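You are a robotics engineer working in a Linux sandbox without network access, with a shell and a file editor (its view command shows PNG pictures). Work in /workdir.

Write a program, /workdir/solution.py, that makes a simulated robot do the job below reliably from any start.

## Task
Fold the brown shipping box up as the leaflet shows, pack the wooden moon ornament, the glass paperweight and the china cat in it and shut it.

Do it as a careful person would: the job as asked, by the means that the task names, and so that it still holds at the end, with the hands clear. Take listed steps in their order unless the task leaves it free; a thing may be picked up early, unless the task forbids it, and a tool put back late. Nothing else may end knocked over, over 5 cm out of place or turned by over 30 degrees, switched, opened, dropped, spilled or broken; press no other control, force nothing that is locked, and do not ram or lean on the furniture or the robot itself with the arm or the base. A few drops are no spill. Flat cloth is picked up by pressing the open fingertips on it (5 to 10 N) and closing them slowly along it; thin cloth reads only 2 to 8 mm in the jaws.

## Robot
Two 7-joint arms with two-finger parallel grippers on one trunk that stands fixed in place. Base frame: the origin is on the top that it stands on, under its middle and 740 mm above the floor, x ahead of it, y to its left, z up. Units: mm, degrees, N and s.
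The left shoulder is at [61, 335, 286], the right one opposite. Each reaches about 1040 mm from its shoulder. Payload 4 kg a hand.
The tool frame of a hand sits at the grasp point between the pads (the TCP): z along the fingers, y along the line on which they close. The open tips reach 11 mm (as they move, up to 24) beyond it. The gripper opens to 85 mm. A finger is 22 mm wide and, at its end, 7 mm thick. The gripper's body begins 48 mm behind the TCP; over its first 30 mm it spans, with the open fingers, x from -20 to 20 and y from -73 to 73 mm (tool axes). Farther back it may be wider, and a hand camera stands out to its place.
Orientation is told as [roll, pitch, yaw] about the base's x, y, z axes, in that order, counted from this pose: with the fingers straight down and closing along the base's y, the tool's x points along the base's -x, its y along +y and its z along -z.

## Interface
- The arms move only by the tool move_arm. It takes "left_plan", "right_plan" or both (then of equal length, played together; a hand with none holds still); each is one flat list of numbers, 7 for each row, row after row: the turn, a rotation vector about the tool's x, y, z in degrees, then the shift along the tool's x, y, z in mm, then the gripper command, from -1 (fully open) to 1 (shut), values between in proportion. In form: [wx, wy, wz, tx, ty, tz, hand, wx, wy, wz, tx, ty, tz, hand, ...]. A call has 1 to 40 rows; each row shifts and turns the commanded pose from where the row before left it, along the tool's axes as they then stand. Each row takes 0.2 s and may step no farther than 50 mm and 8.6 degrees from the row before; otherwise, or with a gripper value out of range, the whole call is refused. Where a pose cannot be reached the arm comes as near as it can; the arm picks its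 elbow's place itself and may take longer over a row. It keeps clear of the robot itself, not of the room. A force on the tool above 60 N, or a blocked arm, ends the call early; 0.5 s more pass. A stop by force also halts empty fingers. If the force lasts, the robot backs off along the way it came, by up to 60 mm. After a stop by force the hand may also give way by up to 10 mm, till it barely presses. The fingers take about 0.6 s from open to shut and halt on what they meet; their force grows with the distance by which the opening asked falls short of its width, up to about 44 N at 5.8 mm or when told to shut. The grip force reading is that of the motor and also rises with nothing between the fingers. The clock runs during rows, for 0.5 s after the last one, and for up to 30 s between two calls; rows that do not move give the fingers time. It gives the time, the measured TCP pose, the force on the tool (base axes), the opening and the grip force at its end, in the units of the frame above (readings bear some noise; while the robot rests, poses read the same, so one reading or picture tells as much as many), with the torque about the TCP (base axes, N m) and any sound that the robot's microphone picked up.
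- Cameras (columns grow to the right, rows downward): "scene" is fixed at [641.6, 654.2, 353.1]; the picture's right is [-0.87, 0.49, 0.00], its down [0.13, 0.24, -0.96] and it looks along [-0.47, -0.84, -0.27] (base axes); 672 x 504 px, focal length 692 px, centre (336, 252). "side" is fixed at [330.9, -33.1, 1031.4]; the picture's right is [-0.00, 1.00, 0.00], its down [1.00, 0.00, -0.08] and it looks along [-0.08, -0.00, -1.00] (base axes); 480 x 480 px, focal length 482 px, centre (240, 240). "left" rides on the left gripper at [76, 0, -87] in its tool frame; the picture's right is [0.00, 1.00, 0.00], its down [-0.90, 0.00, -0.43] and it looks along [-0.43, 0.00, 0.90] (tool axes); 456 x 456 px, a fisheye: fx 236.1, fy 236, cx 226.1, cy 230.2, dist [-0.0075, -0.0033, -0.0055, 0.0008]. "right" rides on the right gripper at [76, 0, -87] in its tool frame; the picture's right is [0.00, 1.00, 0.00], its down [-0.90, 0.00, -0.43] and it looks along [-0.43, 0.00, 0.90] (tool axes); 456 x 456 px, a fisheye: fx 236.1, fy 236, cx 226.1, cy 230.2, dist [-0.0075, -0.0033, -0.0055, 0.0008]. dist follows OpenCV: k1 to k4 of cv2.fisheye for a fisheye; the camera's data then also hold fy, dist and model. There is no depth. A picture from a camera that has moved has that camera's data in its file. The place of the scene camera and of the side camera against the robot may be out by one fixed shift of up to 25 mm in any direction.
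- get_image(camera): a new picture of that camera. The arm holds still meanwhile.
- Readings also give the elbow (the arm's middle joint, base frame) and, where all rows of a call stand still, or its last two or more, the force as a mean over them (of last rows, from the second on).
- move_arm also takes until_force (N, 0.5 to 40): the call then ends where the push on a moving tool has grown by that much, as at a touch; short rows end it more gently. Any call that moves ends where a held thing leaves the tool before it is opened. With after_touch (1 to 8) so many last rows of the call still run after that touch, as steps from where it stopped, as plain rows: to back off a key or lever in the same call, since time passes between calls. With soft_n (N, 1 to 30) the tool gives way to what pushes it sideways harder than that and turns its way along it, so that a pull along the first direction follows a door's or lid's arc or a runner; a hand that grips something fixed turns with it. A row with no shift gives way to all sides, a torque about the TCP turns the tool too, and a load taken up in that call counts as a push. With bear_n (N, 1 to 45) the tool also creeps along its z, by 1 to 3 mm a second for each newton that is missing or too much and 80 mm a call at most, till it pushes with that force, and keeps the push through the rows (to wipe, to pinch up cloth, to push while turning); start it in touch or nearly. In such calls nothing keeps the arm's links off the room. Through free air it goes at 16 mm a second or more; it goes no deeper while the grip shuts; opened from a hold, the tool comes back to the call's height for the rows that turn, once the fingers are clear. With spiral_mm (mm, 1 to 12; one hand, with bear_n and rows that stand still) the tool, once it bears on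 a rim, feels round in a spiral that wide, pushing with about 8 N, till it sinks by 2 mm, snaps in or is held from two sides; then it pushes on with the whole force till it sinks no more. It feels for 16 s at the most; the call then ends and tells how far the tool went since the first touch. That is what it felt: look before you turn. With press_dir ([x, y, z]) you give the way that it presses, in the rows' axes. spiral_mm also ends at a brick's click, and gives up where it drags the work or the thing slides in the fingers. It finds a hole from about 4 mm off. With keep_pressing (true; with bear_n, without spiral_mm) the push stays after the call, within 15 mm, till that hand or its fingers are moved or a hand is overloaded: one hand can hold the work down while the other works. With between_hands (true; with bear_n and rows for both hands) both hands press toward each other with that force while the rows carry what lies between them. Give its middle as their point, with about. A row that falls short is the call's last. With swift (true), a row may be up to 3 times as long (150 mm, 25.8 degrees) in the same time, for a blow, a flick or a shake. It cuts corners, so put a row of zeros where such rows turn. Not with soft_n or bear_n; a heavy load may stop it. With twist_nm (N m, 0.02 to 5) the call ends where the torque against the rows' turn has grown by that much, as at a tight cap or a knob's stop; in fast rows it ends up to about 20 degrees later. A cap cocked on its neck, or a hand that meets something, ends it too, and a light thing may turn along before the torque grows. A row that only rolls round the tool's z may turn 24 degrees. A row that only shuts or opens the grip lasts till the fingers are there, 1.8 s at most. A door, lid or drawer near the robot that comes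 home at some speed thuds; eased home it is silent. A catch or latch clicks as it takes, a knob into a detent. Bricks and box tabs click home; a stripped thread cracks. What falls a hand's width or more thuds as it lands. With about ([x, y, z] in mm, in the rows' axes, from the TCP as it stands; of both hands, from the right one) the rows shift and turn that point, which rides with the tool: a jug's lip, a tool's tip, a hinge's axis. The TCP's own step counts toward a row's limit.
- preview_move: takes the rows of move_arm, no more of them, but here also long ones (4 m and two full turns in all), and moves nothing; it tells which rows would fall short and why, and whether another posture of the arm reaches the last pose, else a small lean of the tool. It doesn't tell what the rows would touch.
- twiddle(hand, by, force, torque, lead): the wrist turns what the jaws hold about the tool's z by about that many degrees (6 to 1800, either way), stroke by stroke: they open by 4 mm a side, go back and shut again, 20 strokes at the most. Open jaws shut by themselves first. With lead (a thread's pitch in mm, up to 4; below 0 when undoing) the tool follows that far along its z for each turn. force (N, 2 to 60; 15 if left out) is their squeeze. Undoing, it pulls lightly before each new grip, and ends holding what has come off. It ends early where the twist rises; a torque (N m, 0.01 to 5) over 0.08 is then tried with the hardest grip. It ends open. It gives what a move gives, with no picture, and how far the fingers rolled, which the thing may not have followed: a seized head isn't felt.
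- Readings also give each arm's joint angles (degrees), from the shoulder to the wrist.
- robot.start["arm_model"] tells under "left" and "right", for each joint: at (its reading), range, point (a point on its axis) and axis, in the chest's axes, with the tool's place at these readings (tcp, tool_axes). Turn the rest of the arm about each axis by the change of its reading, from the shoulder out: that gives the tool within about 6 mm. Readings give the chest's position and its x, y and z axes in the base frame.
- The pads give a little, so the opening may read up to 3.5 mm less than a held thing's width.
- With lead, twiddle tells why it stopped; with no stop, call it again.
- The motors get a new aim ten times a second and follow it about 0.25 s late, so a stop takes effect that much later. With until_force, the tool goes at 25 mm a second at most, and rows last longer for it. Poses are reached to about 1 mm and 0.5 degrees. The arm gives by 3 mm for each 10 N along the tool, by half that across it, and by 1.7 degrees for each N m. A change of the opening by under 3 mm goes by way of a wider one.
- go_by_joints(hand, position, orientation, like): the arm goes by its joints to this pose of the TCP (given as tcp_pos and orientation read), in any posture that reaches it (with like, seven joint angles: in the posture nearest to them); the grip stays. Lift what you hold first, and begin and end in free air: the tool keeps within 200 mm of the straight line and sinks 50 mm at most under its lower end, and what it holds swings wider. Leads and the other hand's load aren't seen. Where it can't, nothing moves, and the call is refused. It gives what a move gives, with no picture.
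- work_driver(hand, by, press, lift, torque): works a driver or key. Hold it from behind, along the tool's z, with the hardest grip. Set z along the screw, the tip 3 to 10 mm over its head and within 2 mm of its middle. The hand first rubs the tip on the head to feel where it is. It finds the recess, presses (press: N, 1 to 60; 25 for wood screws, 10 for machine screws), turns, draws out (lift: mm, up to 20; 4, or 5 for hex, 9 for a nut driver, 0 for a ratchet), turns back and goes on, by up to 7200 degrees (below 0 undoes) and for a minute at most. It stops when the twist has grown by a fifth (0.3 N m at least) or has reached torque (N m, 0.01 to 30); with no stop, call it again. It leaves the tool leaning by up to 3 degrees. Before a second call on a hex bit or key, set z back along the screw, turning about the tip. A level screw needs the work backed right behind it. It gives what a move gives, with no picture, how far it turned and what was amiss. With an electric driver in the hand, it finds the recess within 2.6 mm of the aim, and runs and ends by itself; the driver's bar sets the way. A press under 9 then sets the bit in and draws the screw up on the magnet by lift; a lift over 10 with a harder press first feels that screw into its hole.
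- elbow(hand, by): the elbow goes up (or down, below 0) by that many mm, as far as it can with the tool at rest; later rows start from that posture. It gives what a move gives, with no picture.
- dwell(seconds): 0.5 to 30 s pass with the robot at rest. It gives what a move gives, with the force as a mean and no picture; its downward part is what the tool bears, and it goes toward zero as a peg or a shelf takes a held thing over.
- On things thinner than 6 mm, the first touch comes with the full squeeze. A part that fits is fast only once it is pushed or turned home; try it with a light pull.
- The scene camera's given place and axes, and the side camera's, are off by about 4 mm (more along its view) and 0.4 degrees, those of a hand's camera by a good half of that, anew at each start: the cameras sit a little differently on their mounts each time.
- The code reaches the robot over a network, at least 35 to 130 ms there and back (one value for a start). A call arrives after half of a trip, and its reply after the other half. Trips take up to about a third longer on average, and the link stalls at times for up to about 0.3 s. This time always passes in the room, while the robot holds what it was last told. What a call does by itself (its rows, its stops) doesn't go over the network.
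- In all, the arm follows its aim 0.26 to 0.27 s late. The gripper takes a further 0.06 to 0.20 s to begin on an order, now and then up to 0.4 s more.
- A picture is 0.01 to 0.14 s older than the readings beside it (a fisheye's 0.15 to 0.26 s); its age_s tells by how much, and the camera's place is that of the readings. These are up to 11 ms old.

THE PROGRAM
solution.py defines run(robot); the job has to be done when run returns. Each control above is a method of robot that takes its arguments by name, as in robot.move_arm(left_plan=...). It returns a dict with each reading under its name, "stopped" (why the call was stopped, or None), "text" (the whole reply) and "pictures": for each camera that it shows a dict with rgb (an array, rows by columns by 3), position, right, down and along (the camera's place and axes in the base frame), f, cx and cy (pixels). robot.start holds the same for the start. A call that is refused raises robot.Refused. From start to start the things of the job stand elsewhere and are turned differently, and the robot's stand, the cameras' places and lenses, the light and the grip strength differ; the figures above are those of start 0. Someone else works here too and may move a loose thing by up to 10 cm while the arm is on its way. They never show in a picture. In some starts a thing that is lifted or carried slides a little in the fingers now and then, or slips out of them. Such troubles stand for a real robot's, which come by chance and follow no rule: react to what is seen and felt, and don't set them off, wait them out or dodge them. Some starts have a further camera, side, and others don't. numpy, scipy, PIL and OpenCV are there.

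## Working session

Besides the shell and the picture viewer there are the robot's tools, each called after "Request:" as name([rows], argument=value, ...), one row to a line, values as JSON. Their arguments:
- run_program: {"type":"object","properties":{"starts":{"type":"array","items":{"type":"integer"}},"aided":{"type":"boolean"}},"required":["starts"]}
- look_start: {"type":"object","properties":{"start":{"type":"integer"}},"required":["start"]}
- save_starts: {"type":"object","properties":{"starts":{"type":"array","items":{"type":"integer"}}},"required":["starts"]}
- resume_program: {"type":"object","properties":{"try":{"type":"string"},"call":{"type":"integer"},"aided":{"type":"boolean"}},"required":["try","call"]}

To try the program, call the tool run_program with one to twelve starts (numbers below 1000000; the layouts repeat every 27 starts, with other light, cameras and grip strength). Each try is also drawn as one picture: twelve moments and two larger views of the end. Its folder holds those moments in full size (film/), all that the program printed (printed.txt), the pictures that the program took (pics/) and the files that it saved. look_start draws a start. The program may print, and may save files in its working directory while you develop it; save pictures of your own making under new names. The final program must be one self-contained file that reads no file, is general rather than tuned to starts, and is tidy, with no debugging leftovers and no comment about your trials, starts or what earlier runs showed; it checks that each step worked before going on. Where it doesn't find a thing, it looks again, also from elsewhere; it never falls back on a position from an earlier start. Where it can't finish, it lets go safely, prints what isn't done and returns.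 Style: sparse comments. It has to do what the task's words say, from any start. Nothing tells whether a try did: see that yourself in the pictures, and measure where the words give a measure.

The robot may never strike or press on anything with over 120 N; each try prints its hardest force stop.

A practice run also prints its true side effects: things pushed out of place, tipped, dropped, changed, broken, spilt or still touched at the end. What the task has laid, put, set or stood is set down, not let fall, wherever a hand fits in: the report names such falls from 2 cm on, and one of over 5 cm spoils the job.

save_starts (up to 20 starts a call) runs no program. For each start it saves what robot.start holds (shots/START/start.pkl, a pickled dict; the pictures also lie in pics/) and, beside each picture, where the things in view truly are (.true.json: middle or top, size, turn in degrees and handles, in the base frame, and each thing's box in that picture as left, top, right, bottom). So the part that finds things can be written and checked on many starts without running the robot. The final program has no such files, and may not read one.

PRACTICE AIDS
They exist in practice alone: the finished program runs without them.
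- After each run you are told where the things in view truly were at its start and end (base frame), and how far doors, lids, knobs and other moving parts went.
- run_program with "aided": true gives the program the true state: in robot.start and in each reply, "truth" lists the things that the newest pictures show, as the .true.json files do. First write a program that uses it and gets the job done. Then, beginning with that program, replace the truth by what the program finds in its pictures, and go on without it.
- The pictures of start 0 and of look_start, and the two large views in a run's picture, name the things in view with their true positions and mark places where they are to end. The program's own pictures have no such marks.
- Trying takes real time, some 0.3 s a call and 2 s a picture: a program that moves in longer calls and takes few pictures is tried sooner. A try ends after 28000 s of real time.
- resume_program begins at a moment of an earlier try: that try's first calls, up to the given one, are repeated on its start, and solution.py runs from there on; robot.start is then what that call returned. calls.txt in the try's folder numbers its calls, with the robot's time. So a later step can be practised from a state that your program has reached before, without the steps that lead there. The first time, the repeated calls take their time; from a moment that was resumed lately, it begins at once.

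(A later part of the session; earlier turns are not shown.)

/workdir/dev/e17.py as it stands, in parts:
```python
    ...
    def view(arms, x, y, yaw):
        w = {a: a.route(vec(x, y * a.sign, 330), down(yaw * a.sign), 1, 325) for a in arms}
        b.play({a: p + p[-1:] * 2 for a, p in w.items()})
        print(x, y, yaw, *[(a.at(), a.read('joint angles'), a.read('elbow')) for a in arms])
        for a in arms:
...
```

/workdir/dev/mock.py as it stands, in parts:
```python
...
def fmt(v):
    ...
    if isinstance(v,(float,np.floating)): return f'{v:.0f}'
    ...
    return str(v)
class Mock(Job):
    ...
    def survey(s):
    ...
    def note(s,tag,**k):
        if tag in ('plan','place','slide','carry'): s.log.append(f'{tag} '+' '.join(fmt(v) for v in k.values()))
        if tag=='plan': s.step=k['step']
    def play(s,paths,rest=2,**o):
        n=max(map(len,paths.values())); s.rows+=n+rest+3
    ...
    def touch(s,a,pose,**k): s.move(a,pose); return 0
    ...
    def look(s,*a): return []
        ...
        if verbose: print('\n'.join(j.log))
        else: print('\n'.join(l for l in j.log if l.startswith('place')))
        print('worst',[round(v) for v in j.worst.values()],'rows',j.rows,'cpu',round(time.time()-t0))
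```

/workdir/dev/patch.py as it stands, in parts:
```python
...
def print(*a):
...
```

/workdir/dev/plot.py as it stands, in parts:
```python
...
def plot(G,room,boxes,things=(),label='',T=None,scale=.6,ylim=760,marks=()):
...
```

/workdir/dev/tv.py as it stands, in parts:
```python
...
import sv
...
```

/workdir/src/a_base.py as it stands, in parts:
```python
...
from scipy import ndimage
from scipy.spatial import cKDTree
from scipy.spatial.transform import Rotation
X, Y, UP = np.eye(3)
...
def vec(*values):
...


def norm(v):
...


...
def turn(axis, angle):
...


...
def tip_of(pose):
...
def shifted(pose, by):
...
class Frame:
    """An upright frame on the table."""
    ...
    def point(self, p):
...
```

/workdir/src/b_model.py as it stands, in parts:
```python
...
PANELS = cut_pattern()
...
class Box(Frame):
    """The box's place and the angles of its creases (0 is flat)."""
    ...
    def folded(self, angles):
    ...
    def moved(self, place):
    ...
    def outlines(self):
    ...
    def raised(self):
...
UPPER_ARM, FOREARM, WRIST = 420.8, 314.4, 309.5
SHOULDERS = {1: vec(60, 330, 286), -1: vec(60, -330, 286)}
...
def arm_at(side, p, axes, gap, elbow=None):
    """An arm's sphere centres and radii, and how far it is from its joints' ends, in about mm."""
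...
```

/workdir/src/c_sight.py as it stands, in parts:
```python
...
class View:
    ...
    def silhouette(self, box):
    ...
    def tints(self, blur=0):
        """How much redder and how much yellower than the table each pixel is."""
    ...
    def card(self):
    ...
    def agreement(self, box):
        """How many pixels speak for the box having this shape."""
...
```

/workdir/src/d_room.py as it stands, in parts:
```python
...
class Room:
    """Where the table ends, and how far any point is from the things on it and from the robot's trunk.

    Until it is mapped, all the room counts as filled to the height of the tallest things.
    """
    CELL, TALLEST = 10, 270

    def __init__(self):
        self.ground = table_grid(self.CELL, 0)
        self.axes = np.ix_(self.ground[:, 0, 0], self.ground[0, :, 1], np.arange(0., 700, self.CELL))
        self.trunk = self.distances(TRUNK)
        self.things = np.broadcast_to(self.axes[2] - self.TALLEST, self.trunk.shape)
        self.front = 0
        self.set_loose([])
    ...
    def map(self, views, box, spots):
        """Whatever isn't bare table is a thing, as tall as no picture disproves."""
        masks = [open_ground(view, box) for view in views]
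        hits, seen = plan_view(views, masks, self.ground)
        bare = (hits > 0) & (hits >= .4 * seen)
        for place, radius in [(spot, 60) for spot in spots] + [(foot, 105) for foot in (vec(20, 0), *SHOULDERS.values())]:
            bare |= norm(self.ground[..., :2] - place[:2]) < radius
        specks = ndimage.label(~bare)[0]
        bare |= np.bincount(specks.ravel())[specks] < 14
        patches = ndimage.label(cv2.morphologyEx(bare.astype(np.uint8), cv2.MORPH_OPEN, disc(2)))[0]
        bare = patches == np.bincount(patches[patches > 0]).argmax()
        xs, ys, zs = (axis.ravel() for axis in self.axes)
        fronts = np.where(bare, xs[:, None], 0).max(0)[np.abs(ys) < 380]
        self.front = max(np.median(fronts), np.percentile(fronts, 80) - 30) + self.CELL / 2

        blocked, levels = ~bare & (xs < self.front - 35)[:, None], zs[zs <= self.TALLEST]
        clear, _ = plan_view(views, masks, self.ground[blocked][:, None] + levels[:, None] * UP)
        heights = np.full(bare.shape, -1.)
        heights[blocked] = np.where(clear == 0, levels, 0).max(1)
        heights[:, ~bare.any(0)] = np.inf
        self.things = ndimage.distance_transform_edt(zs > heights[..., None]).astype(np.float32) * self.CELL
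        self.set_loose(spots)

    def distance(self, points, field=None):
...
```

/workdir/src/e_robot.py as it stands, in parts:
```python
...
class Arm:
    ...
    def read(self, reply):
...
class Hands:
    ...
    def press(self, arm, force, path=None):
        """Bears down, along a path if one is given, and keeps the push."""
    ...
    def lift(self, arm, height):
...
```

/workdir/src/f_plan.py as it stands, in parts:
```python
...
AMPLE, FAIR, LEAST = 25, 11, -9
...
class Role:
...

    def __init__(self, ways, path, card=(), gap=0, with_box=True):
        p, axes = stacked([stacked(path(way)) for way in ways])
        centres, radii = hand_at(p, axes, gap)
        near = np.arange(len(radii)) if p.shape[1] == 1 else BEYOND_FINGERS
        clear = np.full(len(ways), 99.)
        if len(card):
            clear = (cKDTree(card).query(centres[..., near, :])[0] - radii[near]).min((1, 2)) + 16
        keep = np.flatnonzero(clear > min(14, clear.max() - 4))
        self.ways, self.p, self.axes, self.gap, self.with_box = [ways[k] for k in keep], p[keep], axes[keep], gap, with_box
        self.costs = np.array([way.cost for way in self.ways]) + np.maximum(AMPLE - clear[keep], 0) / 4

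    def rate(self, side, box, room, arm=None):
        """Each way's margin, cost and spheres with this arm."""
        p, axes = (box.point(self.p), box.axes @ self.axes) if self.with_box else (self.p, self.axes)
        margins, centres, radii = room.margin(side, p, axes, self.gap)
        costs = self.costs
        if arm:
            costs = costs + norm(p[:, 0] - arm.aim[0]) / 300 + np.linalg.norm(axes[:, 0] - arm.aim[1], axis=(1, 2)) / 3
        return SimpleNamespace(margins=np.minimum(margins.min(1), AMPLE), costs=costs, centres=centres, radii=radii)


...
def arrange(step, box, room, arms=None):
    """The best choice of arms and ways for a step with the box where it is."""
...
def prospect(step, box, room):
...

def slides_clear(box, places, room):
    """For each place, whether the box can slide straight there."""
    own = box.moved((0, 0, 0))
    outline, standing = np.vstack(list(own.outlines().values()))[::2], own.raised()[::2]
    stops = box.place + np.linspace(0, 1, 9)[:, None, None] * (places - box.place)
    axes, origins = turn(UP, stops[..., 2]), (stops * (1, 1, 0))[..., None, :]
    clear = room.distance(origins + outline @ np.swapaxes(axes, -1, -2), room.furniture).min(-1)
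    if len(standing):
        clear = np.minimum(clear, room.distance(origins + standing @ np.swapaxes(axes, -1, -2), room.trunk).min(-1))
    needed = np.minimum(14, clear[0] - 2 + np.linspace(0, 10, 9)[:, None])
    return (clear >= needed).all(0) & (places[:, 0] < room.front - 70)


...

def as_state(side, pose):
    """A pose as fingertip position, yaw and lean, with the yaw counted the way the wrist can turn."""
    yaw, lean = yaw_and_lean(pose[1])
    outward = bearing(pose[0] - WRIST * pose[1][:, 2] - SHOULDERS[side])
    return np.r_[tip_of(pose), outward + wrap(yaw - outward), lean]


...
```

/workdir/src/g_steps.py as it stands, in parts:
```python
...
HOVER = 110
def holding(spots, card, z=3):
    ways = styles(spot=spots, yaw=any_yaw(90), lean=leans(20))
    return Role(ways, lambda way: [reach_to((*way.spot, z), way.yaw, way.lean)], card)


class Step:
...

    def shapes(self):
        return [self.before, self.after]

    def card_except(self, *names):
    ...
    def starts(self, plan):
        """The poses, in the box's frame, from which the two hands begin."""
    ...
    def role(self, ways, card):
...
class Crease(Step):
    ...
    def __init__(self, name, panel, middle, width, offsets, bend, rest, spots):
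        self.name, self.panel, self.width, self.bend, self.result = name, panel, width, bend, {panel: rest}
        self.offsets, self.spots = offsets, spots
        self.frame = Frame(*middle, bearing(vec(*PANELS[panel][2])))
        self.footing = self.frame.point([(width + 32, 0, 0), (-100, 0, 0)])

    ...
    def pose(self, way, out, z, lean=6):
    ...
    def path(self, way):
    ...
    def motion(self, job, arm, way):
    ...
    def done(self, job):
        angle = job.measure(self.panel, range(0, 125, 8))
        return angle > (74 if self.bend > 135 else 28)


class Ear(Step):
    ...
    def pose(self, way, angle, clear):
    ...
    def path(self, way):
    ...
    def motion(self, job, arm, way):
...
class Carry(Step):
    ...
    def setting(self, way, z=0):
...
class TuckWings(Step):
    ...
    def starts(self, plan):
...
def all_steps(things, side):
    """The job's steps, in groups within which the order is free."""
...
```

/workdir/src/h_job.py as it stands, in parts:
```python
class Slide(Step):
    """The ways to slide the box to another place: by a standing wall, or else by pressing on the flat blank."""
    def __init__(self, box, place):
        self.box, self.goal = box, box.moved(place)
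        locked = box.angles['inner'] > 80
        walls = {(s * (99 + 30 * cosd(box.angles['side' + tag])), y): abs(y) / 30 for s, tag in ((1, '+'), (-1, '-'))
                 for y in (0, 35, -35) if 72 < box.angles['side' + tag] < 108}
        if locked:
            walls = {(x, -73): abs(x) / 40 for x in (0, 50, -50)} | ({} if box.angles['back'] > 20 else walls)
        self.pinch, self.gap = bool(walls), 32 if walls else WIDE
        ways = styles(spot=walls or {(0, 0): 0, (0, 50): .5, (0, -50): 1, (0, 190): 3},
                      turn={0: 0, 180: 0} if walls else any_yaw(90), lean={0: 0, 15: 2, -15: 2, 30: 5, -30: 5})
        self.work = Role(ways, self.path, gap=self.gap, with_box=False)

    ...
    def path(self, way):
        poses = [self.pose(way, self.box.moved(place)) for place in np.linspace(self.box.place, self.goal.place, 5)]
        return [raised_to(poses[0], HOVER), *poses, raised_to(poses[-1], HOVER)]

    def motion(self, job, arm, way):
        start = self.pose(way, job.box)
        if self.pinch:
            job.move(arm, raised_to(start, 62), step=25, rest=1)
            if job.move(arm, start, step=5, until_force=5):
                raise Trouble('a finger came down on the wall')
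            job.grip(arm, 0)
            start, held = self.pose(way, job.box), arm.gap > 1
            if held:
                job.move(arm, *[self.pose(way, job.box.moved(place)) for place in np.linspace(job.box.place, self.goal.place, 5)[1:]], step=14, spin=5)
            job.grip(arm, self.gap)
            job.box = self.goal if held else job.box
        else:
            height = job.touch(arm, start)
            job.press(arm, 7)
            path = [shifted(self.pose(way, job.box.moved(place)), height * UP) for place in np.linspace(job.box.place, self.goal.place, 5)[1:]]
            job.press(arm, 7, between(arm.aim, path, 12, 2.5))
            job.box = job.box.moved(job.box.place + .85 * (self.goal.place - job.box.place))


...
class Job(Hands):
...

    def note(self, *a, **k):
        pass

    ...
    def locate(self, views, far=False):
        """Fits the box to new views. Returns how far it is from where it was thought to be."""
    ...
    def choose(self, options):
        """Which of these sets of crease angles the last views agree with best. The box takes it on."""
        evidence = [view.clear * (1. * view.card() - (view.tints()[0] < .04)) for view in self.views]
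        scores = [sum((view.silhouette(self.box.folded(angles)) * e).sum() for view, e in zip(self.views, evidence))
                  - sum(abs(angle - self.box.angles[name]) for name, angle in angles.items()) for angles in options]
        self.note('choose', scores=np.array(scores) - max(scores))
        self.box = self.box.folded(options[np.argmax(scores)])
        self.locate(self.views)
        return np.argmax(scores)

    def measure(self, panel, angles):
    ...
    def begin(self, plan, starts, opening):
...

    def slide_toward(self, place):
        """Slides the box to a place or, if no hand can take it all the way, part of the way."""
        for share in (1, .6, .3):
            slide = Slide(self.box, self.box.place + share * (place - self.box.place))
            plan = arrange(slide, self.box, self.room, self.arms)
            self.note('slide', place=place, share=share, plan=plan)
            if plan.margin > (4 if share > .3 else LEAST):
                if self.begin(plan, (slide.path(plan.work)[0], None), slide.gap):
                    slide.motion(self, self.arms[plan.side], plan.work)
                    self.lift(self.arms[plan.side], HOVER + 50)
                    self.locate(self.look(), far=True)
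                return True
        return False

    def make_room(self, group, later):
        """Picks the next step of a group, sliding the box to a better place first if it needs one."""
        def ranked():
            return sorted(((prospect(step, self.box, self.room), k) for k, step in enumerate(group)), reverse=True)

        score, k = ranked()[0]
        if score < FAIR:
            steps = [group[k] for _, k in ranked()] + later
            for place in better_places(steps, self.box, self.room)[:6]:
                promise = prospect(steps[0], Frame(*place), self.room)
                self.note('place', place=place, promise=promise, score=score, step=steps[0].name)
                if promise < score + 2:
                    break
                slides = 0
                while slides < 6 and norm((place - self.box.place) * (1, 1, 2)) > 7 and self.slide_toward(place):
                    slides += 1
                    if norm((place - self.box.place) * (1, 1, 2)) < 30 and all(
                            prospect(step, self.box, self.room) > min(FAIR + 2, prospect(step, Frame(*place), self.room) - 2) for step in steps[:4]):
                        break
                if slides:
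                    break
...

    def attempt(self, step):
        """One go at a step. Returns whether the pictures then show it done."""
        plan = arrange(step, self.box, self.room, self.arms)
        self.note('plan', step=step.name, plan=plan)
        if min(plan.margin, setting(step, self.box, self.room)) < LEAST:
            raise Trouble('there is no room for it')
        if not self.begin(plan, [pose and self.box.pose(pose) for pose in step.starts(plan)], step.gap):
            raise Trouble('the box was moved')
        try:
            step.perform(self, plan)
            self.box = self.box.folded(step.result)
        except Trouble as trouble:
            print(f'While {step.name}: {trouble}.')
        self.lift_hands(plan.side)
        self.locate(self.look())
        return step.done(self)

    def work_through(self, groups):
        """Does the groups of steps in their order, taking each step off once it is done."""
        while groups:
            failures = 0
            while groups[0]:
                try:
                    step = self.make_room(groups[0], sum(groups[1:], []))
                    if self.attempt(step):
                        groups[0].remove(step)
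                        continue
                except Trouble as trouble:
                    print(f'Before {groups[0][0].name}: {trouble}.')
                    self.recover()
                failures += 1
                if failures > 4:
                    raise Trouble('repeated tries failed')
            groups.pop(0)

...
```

View /workdir/m1.png

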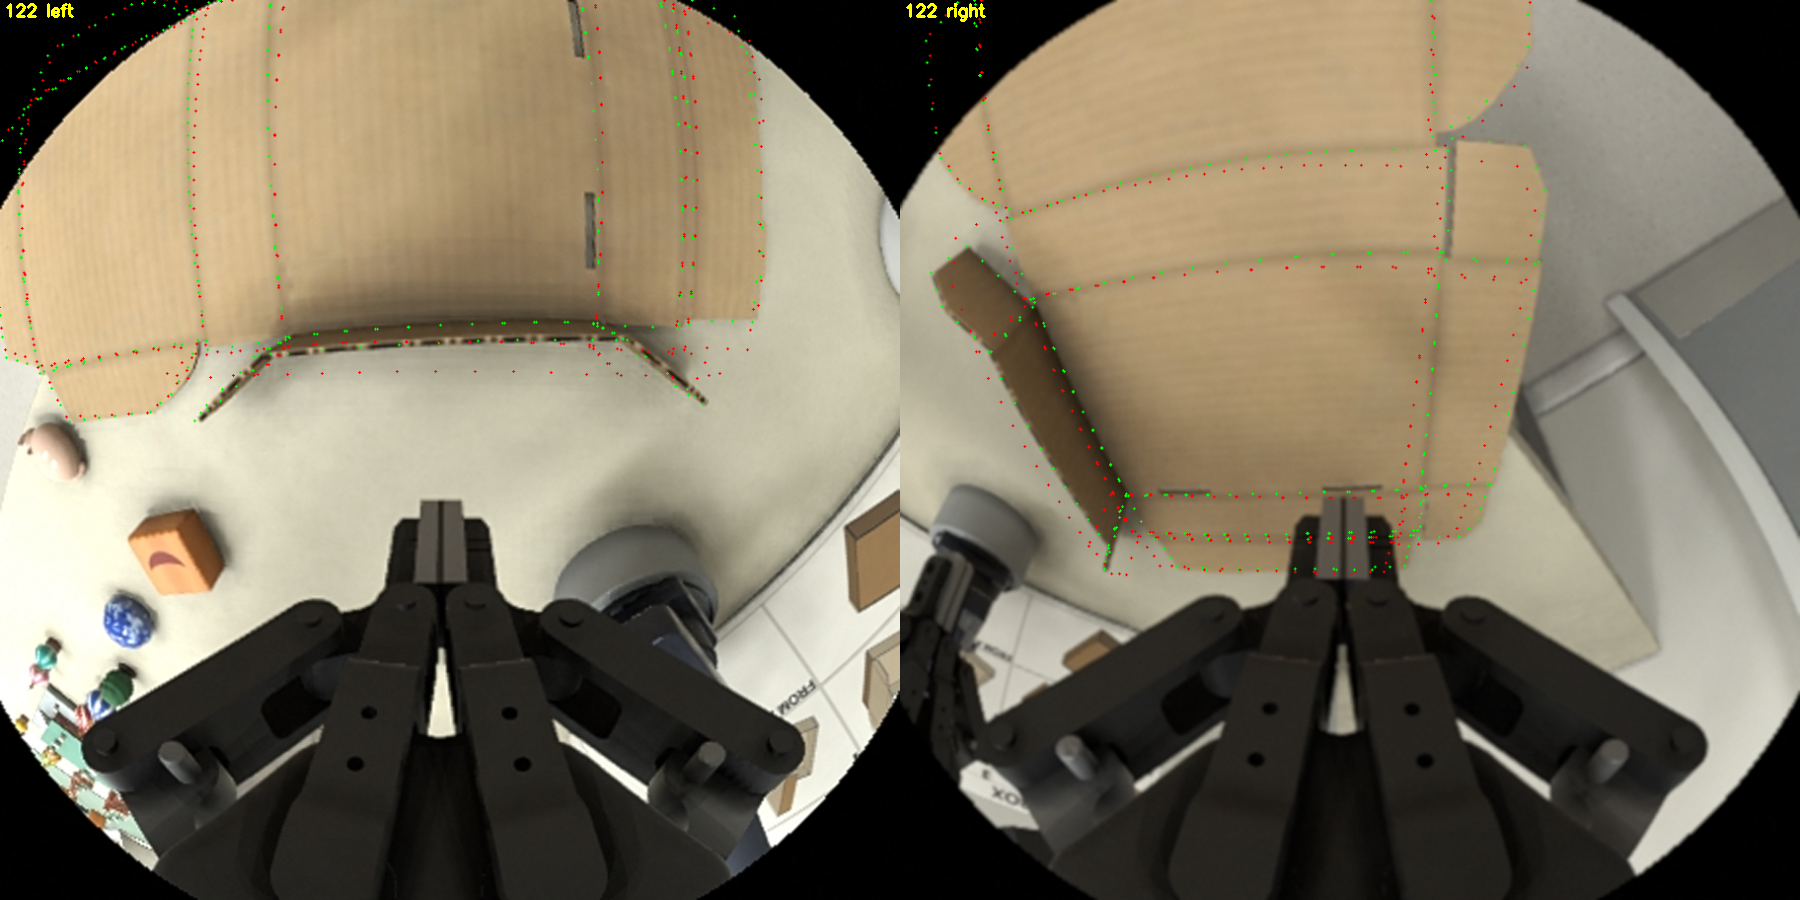

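```bash
cd /workdir; python3 - <<'EOF'
def sub(p,old,new,cnt=1):
    s=open(p).read(); assert old in s,(p,old); open(p,'w').write(s.replace(old,new,cnt))
def between(p,a,b,new):
    s=open(p).read(); i=s.index(a); j=s.index(b,i) if b else len(s); open(p,'w').write(s[:i]+new+s[j:])
import builtins
sub('src/a_base.py','from scipy.spatial import cKDTree','from scipy.sparse.csgraph import dijkstra\nfrom scipy.spatial import cKDTree')
# room
sub('src/d_room.py','CELL, TALLEST = 10, 270','CELL, TALLEST, FARTHEST = 10, 270, 550')
sub('src/d_room.py','''        for place, radius in [(spot, 60) for spot in spots] + [(foot, 105) for foot in (vec(20, 0), *SHOULDERS.values())]:
''','''        feet = [(vec(20, 0), 105), (vec(-60, 0), 80)] + [(shoulder, 105) for shoulder in SHOULDERS.values()]
        for place, radius in [(spot, 60) for spot in spots] + feet:
''')
sub('src/d_room.py','''        heights = np.full(bare.shape, -1.)
        heights[blocked] = np.where(clear == 0, levels, 0).max(1)
        heights[:, ~bare.any(0)] = np.inf
''','''        solid, top = np.full((2, *bare.shape), -1.)
        solid[blocked] = np.where(clear.cumsum(1) <= (clear[:, :1] > 0), levels, 0).max(1)
        top[blocked] = np.where(clear == 0, levels, 0).max(1)
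        heights = np.maximum(solid, ndimage.grey_opening(top, 7))
        heights[:, ~bare.any(0)] = heights[xs > self.FARTHEST] = np.inf
''')
# plan
between('src/f_plan.py','def slides_clear','def as_state','''class Slides:
    """The places to which the box can slide, and the ways there. Only by a standing wall can it be turned."""
    CELL = vec(20, 20, 10)

    def __init__(self, box, room):
        own = box.moved((0, 0, 0))
        self.box, self.room = box, room
        self.outline, self.standing = np.vstack(list(own.outlines().values()))[::2], own.raised()[::2]
        self.free = vec(1, 1, len(self.standing) > 0)
        cells = vec(*product(range(-20, 21), range(-36, 37), range(-18, 19) if self.free[2] else (0,)))
        places = box.place + cells[norm(cells).argsort()] * self.CELL
        places = places[(places[:, 0] > min(0, box.place[0] - 1)) & (places[:, 0] < 420) & (np.abs(places[:, 1]) < 420)]
        self.places = np.vstack([part[self.clear(part)] for part in np.array_split(places, 20)])
        self.tree = cKDTree(self.places / self.CELL)
        links = self.tree.sparse_distance_matrix(self.tree, 1.8, output_type='coo_matrix')
        self.lengths, self.previous = dijkstra(links, indices=0, return_predecessors=True)

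    def clear(self, places):
        places = np.vstack([self.box.place, places])
        axes, origins = np.swapaxes(turn(UP, places[:, 2]), 1, 2), (places * (1, 1, 0))[:, None]
        gaps = np.min([self.room.distance(origins + self.outline @ axes, self.room.furniture).min(1),
                       self.room.distance(origins + self.standing @ axes, self.room.trunk).min(1, initial=99),
                       self.room.front - 60 - places[:, 0]], 0)
        return (gaps >= np.minimum(12, gaps[0] - 2 + 3 * norm((places - places[0]) / self.CELL)))[1:]

    def nearest(self, place):
        return self.tree.query(place / self.CELL)[1]

    def legs(self, place):
        """The places on the way to this one that a straight slide reaches, the farthest first."""
        way, k = [self.box.place + (place - self.box.place) * self.free], self.nearest(place)
        while k > 0:
            way.append(self.places[k])
            k = self.previous[k]
        return [stop for stop in way if abs(stop[2] - self.box.yaw) < 130 and self.clear(np.linspace(self.box.place, stop, 16)).all()]

    def targets(self, groups):
        """Places, best first: good for one of the next steps, and for many after it."""
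        values, firsts = {}, {}

        def rate(places):
            places = np.array([place for place in places if tuple(place) not in values]).reshape(-1, 3)
            for place in places[self.clear(places)]:
                there, length = Frame(*place), self.lengths[self.nearest(place)]
                if length < np.inf:
                    scores = (score for group in groups for score in sorted((prospect(step, there, self.room) for step in group), reverse=True))
                    least = firsts[tuple(place)] = next(scores)
                    value = 5 * min(least, 18) - length / 2
                    while least > 2:
                        least = min(least, next(scores, 0))
                        value += np.clip(least, 0, 18)
                    values[tuple(place)] = value
            return sorted(values, key=values.get, reverse=True)

        reached = np.flatnonzero(self.lengths < np.inf)
        order = reached[np.argsort(np.random.default_rng(0).random(len(reached)) * (self.lengths[reached] + 6))]
        for count in (500, 2000):
            ranked = rate(self.places[order[:count]])
            for seeds, size in ((5, 1), (4, 1), (3, 1), (2, .5), (1, .5), (1, .3)):
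                ranked = rate([seed + move * self.CELL * self.free * size for seed in ranked[:seeds] for move in np.r_[np.eye(3), -np.eye(3)]])
            if firsts[ranked[0]] > FAIR:
                break
        return [(vec(*place), firsts[place]) for place in ranked]


''')
sub('src/f_plan.py','def __init__(self, ways, path, card=(), gap=0, with_box=True):','def __init__(self, ways, path, card=(), gap=0, with_box=True, bears=False):')
sub('src/f_plan.py',"self.gap, self.with_box = [ways[k] for k in keep], p[keep], axes[keep], gap, with_box","= [ways[k] for k in keep], p[keep], axes[keep]\n        self.gap, self.with_box, self.bears = gap, with_box, bears")
sub('src/f_plan.py',"self.axes, = [ways","self.axes = [ways")
sub('src/f_plan.py','''        costs = self.costs
''','''        costs = self.costs
        if self.bears:
            margins = np.minimum(margins, room.front - 20 - tip_of((p, axes))[..., 0])
''')
sub('src/g_steps.py',"way.yaw, way.lean)], card)","way.yaw, way.lean)], card, bears=True)")
# crease with ears
sub('src/g_steps.py',"self.name, self.panel, self.width, self.bend, self.result = name, panel, width, bend, {panel: rest}\n        self.offsets, self.spots = offsets, spots",
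 "self.name, self.panel, self.width, self.bend, self.offsets, self.spots = name, panel, width, bend, offsets, spots\n        self.result = self.at(rest)")
sub('src/g_steps.py','''    def shapes(self):
        return [self.before.folded({self.panel: angle}) for angle in (45, 90, self.bend)]
''','''    def at(self, angle):
        """The crease angles with the panel at this one. Ears that hang on it get splayed by the table."""
        return {self.panel: angle} | {name: -30 * (angle > 50) for name, panel in PANELS.items() if panel[0] == self.panel}

    def shapes(self):
        return [self.before.folded(self.at(angle)) for angle in (45, 90, self.bend)]
''')
sub('src/g_steps.py','''        angle = job.measure(self.panel, range(0, 125, 8))
        return angle > (74 if self.bend > 135 else 28)''','''        job.choose([self.at(angle) for angle in range(0, 125, 5)])
        return job.box.angles[self.panel] > (74 if self.bend > 135 else 28)''')
# job
sub('src/h_job.py','''        evidence = [view.clear * (1. * view.card() - (view.tints()[0] < .04)) for view in self.views]
        scores = [sum((view.silhouette(self.box.folded(angles)) * e).sum() for view, e in zip(self.views, evidence))
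''','''        scores = [sum(view.agreement(self.box.folded(angles)) for view in self.views)
''')
between('src/h_job.py','    def slide_toward','    def attempt','''    def slide_toward(self, place):
        """Slides the box as far toward a place as one hand can take it in one go."""
        legs = [Slide(self.box, stop) for stop in Slides(self.box, self.room).legs(place)[:24]]
        for wanted in (8, LEAST):
            for slide in legs:
                plan = arrange(slide, self.box, self.room, self.arms)
                if plan.margin > wanted:
                    self.note('slide', place=place, stop=slide.goal.place, plan=plan)
                    if self.begin(plan, (slide.path(plan.work)[0], None), slide.gap):
                        slide.motion(self, self.arms[plan.side], plan.work)
                        self.lift(self.arms[plan.side], HOVER + 50)
                        self.locate(self.look(), far=True)
                    return True
        return False

    def make_room(self, groups):
        """Picks the next step, sliding the box to a better place first if it needs one."""
        def score(step):
            return prospect(step, self.box, self.room)

        now = max(map(score, groups[0]))
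        for place, promise in Slides(self.box, self.room).targets(groups)[:4] if now < FAIR else ():
            self.note('place', place=place, promise=promise, now=now, step=groups[0][0].name)
            slides = 0
            while slides < 7 and promise > now + 2 and self.slide_toward(place):
                slides += 1
                off = norm((place - self.box.place) * (1, 1, 2 * (len(self.box.raised()) > 0)))
                if off < 6 or off < 25 and max(map(score, groups[0])) > min(FAIR, promise - 2):
                    break
            if slides:
                break
        return max(groups[0], key=score)

''')
sub('src/h_job.py',"step = self.make_room(groups[0], sum(groups[1:], []))","step = self.make_room(groups)")
sub('src/h_job.py',"for place in np.linspace(self.box.place, self.goal.place, 5)]\n        return","for place in np.linspace(self.box.place, self.goal.place, 6)]\n        return")
sub('src/h_job.py',"gap=self.gap, with_box=False)","gap=self.gap, with_box=False, bears=not walls)")
sub('src/h_job.py','''            path = [shifted(self.pose(way, job.box.moved(place)), height * UP) for place in np.linspace(job.box.place, self.goal.place, 5)[1:]]
            job.press(arm, 7, between(arm.aim, path, 12, 2.5))
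            job.box = job.box.moved(job.box.place + .85 * (self.goal.place - job.box.place))
''','''            job.press(arm, 7, between(arm.aim, [shifted(arm.aim, self.goal.origin - job.box.origin)], 12))
            job.box = self.goal
''')
sub('src/h_job.py',"            height = job.touch(arm, start)\n","            job.touch(arm, start)\n")
sub('src/h_job.py',"{(0, 0): 0, (0, 50): .5, (0, -50): 1, (0, 190): 3}","{(0, 0): .5, (0, 50): 0, (0, -50): 1, (0, 190): 3}")
open('dev/ed.py','w').write('''def sub(p,old,new,cnt=1):
    p='/workdir/src/'+p+'.py' if '/' not in p else p
    s=open(p).read(); assert old in s,(p,old); open(p,'w').write(s.replace(old,new,cnt))
def span(p,a,b,new):
    p='/workdir/src/'+p+'.py' if '/' not in p else p
    s=open(p).read(); i=s.index(a); j=s.index(b,i) if b else len(s); open(p,'w').write(s[:i]+new+s[j:])
''')
EOF
cd dev; python3 - <<'EOF'
from ed import *
sub('/workdir/dev/mock.py',"        print('worst'","""        from plot import plot; cv2.imwrite(f'/tmp/mock{st}.png',plot(G,j.room,j.trail,j.spots,f'{st} L{st%27}'))
        print('worst'""")
sub('/workdir/dev/mock.py',"        if tag=='plan': s.step=k['step']","        if tag=='plan': s.step=k['step']\n        if tag=='slide': s.trail.append(s.box.moved(k['stop']))")
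sub('/workdir/dev/mock.py',"    def note(","        s.trail=[s.box]; s.spots=[o.place.origin for o in s.ornaments]\n    def note(")
sub('/workdir/dev/mock.py',"if l.startswith('place')","if l.startswith('place')")
EOF
cat > mk.sh <<'EOF'
# usage: mk.sh starts... ; runs the dry run on two CPUs
cd /workdir/dev; export OMP_NUM_THREADS=1 OPENBLAS_NUM_THREADS=1
echo "$@" | tr ' ' '\n' | xargs -P2 -I{} sh -c 'timeout 500 python3 mock.py {} > /tmp/mock{}.txt 2>&1'
for s in "$@"; do cut -c1-170 /tmp/mock$s.txt | uniq; done
EOF
bash mk.sh 35 50 37 33 38 40
```

```text
== 35 8
Before folding the right front ear in: there is no room for it.
Stopped, as repeated tries failed. Not done: folding the right front ear in, raising the front, locking the front, creasing the right wing, creasing the left wing, creasi
place (64,185,170) 5 -18 folding the right side up
place (64,191,190) 16 -1 folding the right front ear in
place (94,181,170) 11 -14 folding the right front ear in
place (104,201,180) 10 -11 folding the right front ear in
place (64,181,190) -21 -31 folding the right front ear in
place (64,181,190) -21 -21 folding the right front ear in
place (64,187,190) -22 -21 folding the right front ear in
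place (64,177,190) -22 -21 folding the right front ear in
place (64,191,190) -23 -21 folding the right front ear in
place (64,181,190) -21 -21 folding the right front ear in
place (64,187,190) -22 -21 folding the right front ear in
place (64,177,190) -22 -21 folding the right front ear in
place (64,191,190) -23 -21 folding the right front ear in
place (64,181,190) -21 -21 folding the right front ear in
place (64,187,190) -22 -21 folding the right front ear in
place (64,177,190) -22 -21 folding the right front ear in
place (64,191,190) -23 -21 folding the right front ear in
place (64,181,190) -21 -21 folding the right front ear in
place (64,187,190) -22 -21 folding the right front ear in
place (64,177,190) -22 -21 folding the right front ear in
place (64,191,190) -23 -21 folding the right front ear in
worst [12, 4, 22, 18, -41, 51] rows 851 cpu 64
== 50 23
Before folding the right front ear in: there is no room for it.
Stopped, as repeated tries failed. Not done: folding the right front ear in, raising the front, locking the front, creasing the right wing, creasing the left wing, creasi
place (56,186,-173) 14 1 folding the right side up
place (62,186,-190) 6 -11 folding the right side up
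place (56,186,-190) 5 -11 folding the right side up
place (56,186,-193) 5 -11 folding the right side up
place (56,180,-193) 4 -11 folding the right side up
place (66,186,-170) 12 4 folding the right front ear in
place (116,202,-180) 10 -17 folding the right front ear in
place (56,182,-193) -0 -24 folding the right front ear in
place (82,172,-173) -20 -47 folding the right front ear in
place (82,172,-173) -20 -20 folding the right front ear in
place (76,172,-173) -21 -20 folding the right front ear in
place (72,172,-173) -21 -20 folding the right front ear in
place (86,172,-173) -21 -20 folding the right front ear in
place (82,172,-173) -20 -20 folding the right front ear in
place (76,172,-173) -21 -20 folding the right front ear in
place (72,172,-173) -21 -20 folding the right front ear in
place (86,172,-173) -21 -20 folding the right front ear in
place (82,172,-173) -20 -20 folding the right front ear in
place (76,172,-173) -21 -20 folding the right front ear in
place (72,172,-173) -21 -20 folding the right front ear in
place (86,172,-173) -21 -20 folding the right front ear in
place (82,172,-173) -20 -20 folding the right front ear in
place (76,172,-173) -21 -20 folding the right front ear in
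place (72,172,-173) -21 -20 folding the right front ear in
place (86,172,-173) -21 -20 folding the right front ear in
worst [17, 5, 0, 19, -44, 4, 50] rows 790 cpu 62
== 37 10
Before packing the glass paperweight: there is no room for it.
Stopped, as repeated tries failed. Not done: packing the glass paperweight, creasing the lid, tucking the wings in, shutting the lid.
place (56,-150,-166) 19 3 folding the right side up
place (356,270,-268) 19 -13 folding the right side up
place (256,224,-233) 23 -39 raising the front
place (436,224,-268) 20 6 creasing the right wing
place (336,224,-258) 23 -27 packing the glass paperweight
place (346,224,-258) 19 -27 packing the glass paperweight
place (326,224,-258) 24 -27 packing the glass paperweight
place (336,224,-263) 20 -27 packing the glass paperweight
place (336,224,-258) 23 -27 packing the glass paperweight
place (346,224,-258) 19 -27 packing the glass paperweight
place (326,224,-258) 24 -27 packing the glass paperweight
place (336,224,-263) 20 -27 packing the glass paperweight
place (336,224,-258) 23 -27 packing the glass paperweight
place (346,224,-258) 19 -27 packing the glass paperweight
place (326,224,-258) 24 -27 packing the glass paperweight
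place (336,224,-263) 20 -27 packing the glass paperweight
place (336,224,-258) 23 -27 packing the glass paperweight
place (346,224,-258) 19 -27 packing the glass paperweight
place (326,224,-258) 24 -27 packing the glass paperweight
place (336,224,-263) 20 -27 packing the glass paperweight
place (336,224,-258) 23 -27 packing the glass paperweight
place (346,224,-258) 19 -27 packing the glass paperweight
place (326,224,-258) 24 -27 packing the glass paperweight
place (336,224,-263) 20 -27 packing the glass paperweight
worst [28, 7, 27, 17, -8, -1, 19, 23, 23, 8, 28, 28, 25, 0, 0, 28] rows 1701 cpu 206
== 33 6
While packing the china cat: no hand can get at it.
Stopped, as repeated tries failed. Not done: packing the china cat, packing the wooden moon ornament, packing the glass paperweight, creasing the lid, tucking the wings i
place (220,210,-207) 17 -11 folding the left side up
place (250,410,-187) 22 11 folding the right front ear in
place (250,250,-177) 19 -40 raising the back
worst [12, 25, 31, 25, 29, 23, 22, 23, -16, 19, 23, 25, 10] rows 1045 cpu 53
== 38 11
Before tucking the wings in: there is no room for it.
Stopped, as repeated tries failed. Not done: tucking the wings in, shutting the lid.
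place (195,132,9) 19 -3 folding the right side up
place (195,32,-81) 20 -114 folding the right side up
place (185,-28,-11) 21 7 folding the right front ear in
place (165,-98,-181) 16 -14 raising the front
place (185,12,-181) 21 -48 creasing the right wing
place (185,-114,-11) 20 -90 creasing the left wing
place (185,-34,-1) 19 1 creasing the lid
place (185,256,-128) 14 -35 tucking the wings in
place (185,256,-128) 14 -9 tucking the wings in
place (185,256,-131) 13 -9 tucking the wings in
place (185,262,-131) 13 -9 tucking the wings in
place (185,250,-131) 12 -9 tucking the wings in
place (185,256,-128) 14 -9 tucking the wings in
place (185,256,-131) 13 -9 tucking the wings in
place (185,262,-131) 13 -9 tucking the wings in
place (185,250,-131) 12 -9 tucking the wings in
place (185,256,-128) 14 -9 tucking the wings in
place (185,256,-131) 13 -9 tucking the wings in
place (185,262,-131) 13 -9 tucking the wings in
place (185,250,-131) 12 -9 tucking the wings in
place (185,256,-128) 14 -9 tucking the wings in
place (185,256,-131) 13 -9 tucking the wings in
place (185,262,-131) 13 -9 tucking the wings in
place (185,250,-131) 12 -9 tucking the wings in
worst [33, -11, 22, 16, -9, 4, 21, 19, 6, 24, 24, 28, -5, 0, -1, 0, 5, 22] rows 2236 cpu 280
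== 40 13
The box is folded, packed and shut.
place (179,-154,-10) 22 0 folding the right side up
place (239,-264,-160) 21 -6 folding the left front ear in
place (259,-244,-20) 20 -109 creasing the left wing
worst [30, 20, -5, -8, 14, 29, 30, -2, 26, 21, 24, 26, 26, 0, 0, 0, 31, 13, 25] rows 1825 cpu 68
```

```bash
cd /workdir/dev; cat > why.py <<'EOF'
from mock import *
NAMES=['tip','f1','f2','knuckle','cam']*2+['body','b110','b150','camera','w200','w255','wrist','fore1','fore2','fore3','elbow','up1','up2']
def limits(role,side,box,room):
    p,axes=(box.point(role.p),box.axes@role.axes) if role.with_box else (role.p,role.axes)
    C,r,slack=arm_at(side,p,axes,role.gap); d=room.distance(C)-r; m=np.minimum(d.min(-1),slack).min(1)
    out=[]
    for k in np.argsort(role.costs-np.minimum(m,25))[:2]:
        i,j=np.unravel_index(d[k].argmin(),d[k].shape); w=p[k]-WRIST*axes[k][...,2]; sp=norm(w-SHOULDERS[side])
        out.append(f'{fmt(role.ways[k])} c{role.costs[k]:.0f} slack {slack[k].min():.0f}@{slack[k].argmin()} span {sp.min():.0f}-{sp.max():.0f} {NAMES[j]}@{i} {d[k].min():.0f}')
    return ' | '.join(out)
def why(step,box,room):
    print(step.name,fmt(box.place) if hasattr(box,'place') else '', 'setting',round(setting(step,box,room)) if hasattr(step,'swept') else '',fmt(arrange(step,box,room)))
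    for side in step.sides:
        print('  W',side,limits(step.work,side,box,room))
        if step.help: print('  H',-side,limits(step.help,-side,box,room))
if __name__=='__main__':
    j=Mock(int(sys.argv[1])); j.survey(); steps=sum(all_steps(j.ornaments,1),[]); print('front',j.room.front)
    for a in sys.argv[2:]:
        n,*p=a.split(','); why([s for s in steps if n in s.name][0],Box(*map(float,p)),j.room)
EOF
python3 why.py 38 tuck,185,0,-90 tuck,185,100,-120 tuck,185,-100,-60 tuck,185,-150,0 "creasing the lid,185,0,-90" "raising the back,185,0,-90" "raising the back,185,0,0" "locking,185,100,0" "raising the front,185,150,0"
```

```text
front 275.0
tucking the wings in (185,0,-90) setting 40 {score=-76 margin=-97 side=1 work={across=1 yaw=0} help={across=-1 yaw=180}}
  W 1 {across=1 yaw=0} c0 slack 46@1 span 531-555 cam@5 44 | {across=1 yaw=180} c0 slack -21@0 span 531-555 w255@5 60
  H -1 {across=-1 yaw=180} c0 slack 46@1 span 531-555 cam@5 44 | {across=-1 yaw=0} c0 slack -21@0 span 531-555 w255@5 60
  W -1 {across=1 yaw=0} c0 slack -56@5 span 188-293 elbow@0 31 | {across=1 yaw=180} c0 slack -56@5 span 188-293 elbow@0 31
  H 1 {across=-1 yaw=0} c0 slack -56@5 span 188-293 w255@5 60 | {across=-1 yaw=180} c0 slack -56@5 span 188-293 cam@5 44
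tucking the wings in (185,100,-120) setting 17 {score=-16 margin=-16 side=-1 work={across=1 yaw=0} help={across=-1 yaw=0}}
  W 1 {across=1 yaw=0} c0 slack 32@1 span 394-430 knuckle@5 -16 | {across=1 yaw=180} c0 slack -20@2 span 394-430 knuckle@5 -16
  H -1 {across=-1 yaw=180} c0 slack 53@2 span 628-659 w200@4 94 | {across=-1 yaw=0} c0 slack -12@5 span 628-659 cam@5 91
  W -1 {across=1 yaw=0} c0 slack 14@5 span 275-358 knuckle@5 -16 | {across=1 yaw=180} c0 slack 14@5 span 275-358 knuckle@5 -16
  H 1 {across=-1 yaw=0} c0 slack -13@4 span 231-306 cam@5 91 | {across=-1 yaw=180} c0 slack -13@4 span 231-306 w200@4 94
tucking the wings in (185,-100,-60) setting 17 {score=-16 margin=-16 side=-1 work={across=1 yaw=0} help={across=-1 yaw=0}}
  W 1 {across=1 yaw=0} c0 slack 53@2 span 628-659 cam@5 84 | {across=1 yaw=180} c0 slack -12@5 span 628-659 cam@5 91
  H -1 {across=-1 yaw=180} c0 slack 32@1 span 394-430 knuckle@5 -16 | {across=-1 yaw=0} c0 slack -20@2 span 394-430 knuckle@5 -16
  W -1 {across=1 yaw=0} c0 slack -13@4 span 231-306 elbow@0 52 | {across=1 yaw=180} c0 slack -13@4 span 231-306 elbow@0 52
  H 1 {across=-1 yaw=0} c0 slack 14@5 span 275-358 knuckle@5 -16 | {across=-1 yaw=180} c0 slack 14@5 span 275-358 knuckle@5 -16
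tucking the wings in (185,-150,0) setting 28 {score=-20 margin=-20 side=-1 work={across=1 yaw=0} help={across=-1 yaw=0}}
  W 1 {across=1 yaw=0} c0 slack 49@0 span 583-604 up2@0 103 | {across=1 yaw=180} c0 slack 28@5 span 583-604 up2@0 103
  H -1 {across=-1 yaw=0} c0 slack -48@4 span 196-278 knuckle@1 -1 | {across=-1 yaw=180} c0 slack -48@4 span 196-278 knuckle@1 -1
  W -1 {across=1 yaw=0} c0 slack 32@1 span 363-401 up2@0 86 | {across=1 yaw=180} c0 slack -20@1 span 363-401 up2@0 86
  H 1 {across=-1 yaw=0} c0 slack 42@4 span 506-529 fore3@5 -20 | {across=-1 yaw=180} c0 slack 42@4 span 506-529 fore3@5 -20
creasing the lid (185,0,-90) setting 40 {score=1 margin=4 side=1 work={x=0 yaw=90 tilt=0} help={x=-45 yaw=-90 tilt=-15 lean=-12}}
  W 1 {x=0 yaw=-90 tilt=14} c6 slack 27@0 span 483-603 wrist@0 56 | {x=30 yaw=-90 tilt=14} c7 slack 29@0 span 508-624 wrist@0 56
  H -1 {x=-45 yaw=-90 tilt=-15 lean=-12} c2 slack 46@0 span 467-467 knuckle@0 4 | {x=45 yaw=-90 tilt=15 lean=-22} c4 slack -19@0 span 225-225 knuckle@0 -7
  W -1 {x=0 yaw=-90 tilt=-14} c6 slack 27@0 span 483-603 wrist@0 56 | {x=30 yaw=-90 tilt=-14} c7 slack 26@0 span 457-583 wrist@0 56
  H 1 {x=45 yaw=-90 tilt=15 lean=-12} c2 slack 46@0 span 467-467 knuckle@0 4 | {x=-45 yaw=-90 tilt=-15 lean=-22} c4 slack -19@0 span 225-225 knuckle@0 -7
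raising the back (185,0,-90) setting 40 {score=-9 margin=-7 side=1 work={x=0 grip=180 yaw=90 tilt=-14} help={spot=(35,-20) yaw=0 lean=(0,0)}}
  W 1 {x=0 grip=0 yaw=90 tilt=0} c0 slack 30@1 span 366-533 camera@3 -7 | {x=0 grip=180 yaw=90 tilt=0} c0 slack 15@1 span 366-533 camera@3 -7
  H -1 {spot=(-35,-20) yaw=180 lean=(0,0)} c0 slack 25@0 span 383-383 knuckle@0 37 | {spot=(0,-20) yaw=180 lean=(-20,0)} c2 slack 43@0 span 457-457 knuckle@0 36
  W -1 {x=0 grip=0 yaw=90 tilt=0} c0 slack 15@1 span 366-533 camera@3 -7 | {x=0 grip=180 yaw=90 tilt=0} c0 slack 30@1 span 366-533 camera@3 -7
  H 1 {spot=(35,-20) yaw=0 lean=(0,0)} c0 slack 25@0 span 383-383 knuckle@0 37 | {spot=(0,-20) yaw=0 lean=(20,0)} c2 slack 43@0 span 457-457 knuckle@0 36
raising the back (185,0,0) setting 30 {score=3 margin=6 side=1 work={x=35 grip=0 yaw=90 tilt=14} help={spot=(0,-20) yaw=0 lean=(0,0)}}
  W 1 {x=35 grip=0 yaw=90 tilt=14} c3 slack 6@3 span 250-404 knuckle@3 79 | {x=35 grip=180 yaw=90 tilt=14} c3 slack 5@0 span 250-404 camera@0 45
  H -1 {spot=(0,-20) yaw=0 lean=(20,0)} c2 slack 34@0 span 393-393 up2@0 103 | {spot=(0,-20) yaw=270 lean=(20,0)} c2 slack 34@0 span 393-393 knuckle@0 82
  W -1 {x=0 grip=0 yaw=90 tilt=14} c2 slack 30@2 span 407-641 knuckle@3 48 | {x=35 grip=0 yaw=90 tilt=14} c3 slack 32@2 span 425-653 knuckle@3 79
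  H 1 {spot=(35,-20) yaw=270 lean=(0,0)} c0 slack 25@0 span 388-388 knuckle@0 85 | {spot=(35,-20) yaw=0 lean=(0,0)} c0 slack 25@0 span 388-388 up2@0 102
locking the front (185,100,0) setting 30 {score=15 margin=22 side=1 work={x=0 yaw=-90 tilt=12} help={spot=(0,58) yaw=90 lean=(-20,0)}}
  W 1 {x=0 yaw=-90 tilt=12} c2 slack 22@6 span 296-477 knuckle@6 81 | {x=15 yaw=-90 tilt=12} c4 slack 23@6 span 306-483 knuckle@6 94
  H -1 {spot=(0,58) yaw=0 lean=(0,0)} c0 slack 36@0 span 506-506 wrist@0 96 | {spot=(0,58) yaw=90 lean=(0,0)} c0 slack 36@0 span 506-506 cam@0 67
  W -1 {x=0 yaw=90 tilt=0} c0 slack 26@1 span 304-460 knuckle@6 65 | {x=15 yaw=90 tilt=0} c2 slack 26@1 span 311-464 knuckle@6 78
  H 1 {spot=(0,58) yaw=0 lean=(20,0)} c2 slack 27@0 span 296-296 up2@0 102 | {spot=(0,58) yaw=0 lean=(-0,-20)} c2 slack 30@0 span 314-314 up2@0 102
raising the front (185,150,0) setting 0 {score=18 margin=22 side=1 work={hand=1 yaw=-90 lean=0} help={spot=(-40,50) yaw=180 lean=(-14,-14)}}
  W 1 {hand=1 yaw=-90 lean=0} c0 slack 26@1 span 330-439 knuckle@2 78 | {hand=1 yaw=-90 lean=-10} c6 slack 35@3 span 375-486 knuckle@2 79
  H -1 {spot=(0,50) yaw=0 lean=(0,0)} c0 slack 40@0 span 547-547 wrist@0 64 | {spot=(0,50) yaw=90 lean=(0,0)} c0 slack 40@0 span 547-547 cam@0 39
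  W -1 {hand=1 yaw=90 lean=10} c4 slack 29@1 span 382-488 knuckle@2 79 | {hand=1 yaw=90 lean=0} c0 slack 18@1 span 333-438 knuckle@2 78
  H 1 {spot=(0,50) yaw=0 lean=(20,0)} c2 slack 25@0 span 274-274 up2@0 102 | {spot=(0,50) yaw=0 lean=(-0,-20)} c2 slack 26@0 span 276-276 up2@0 102
```

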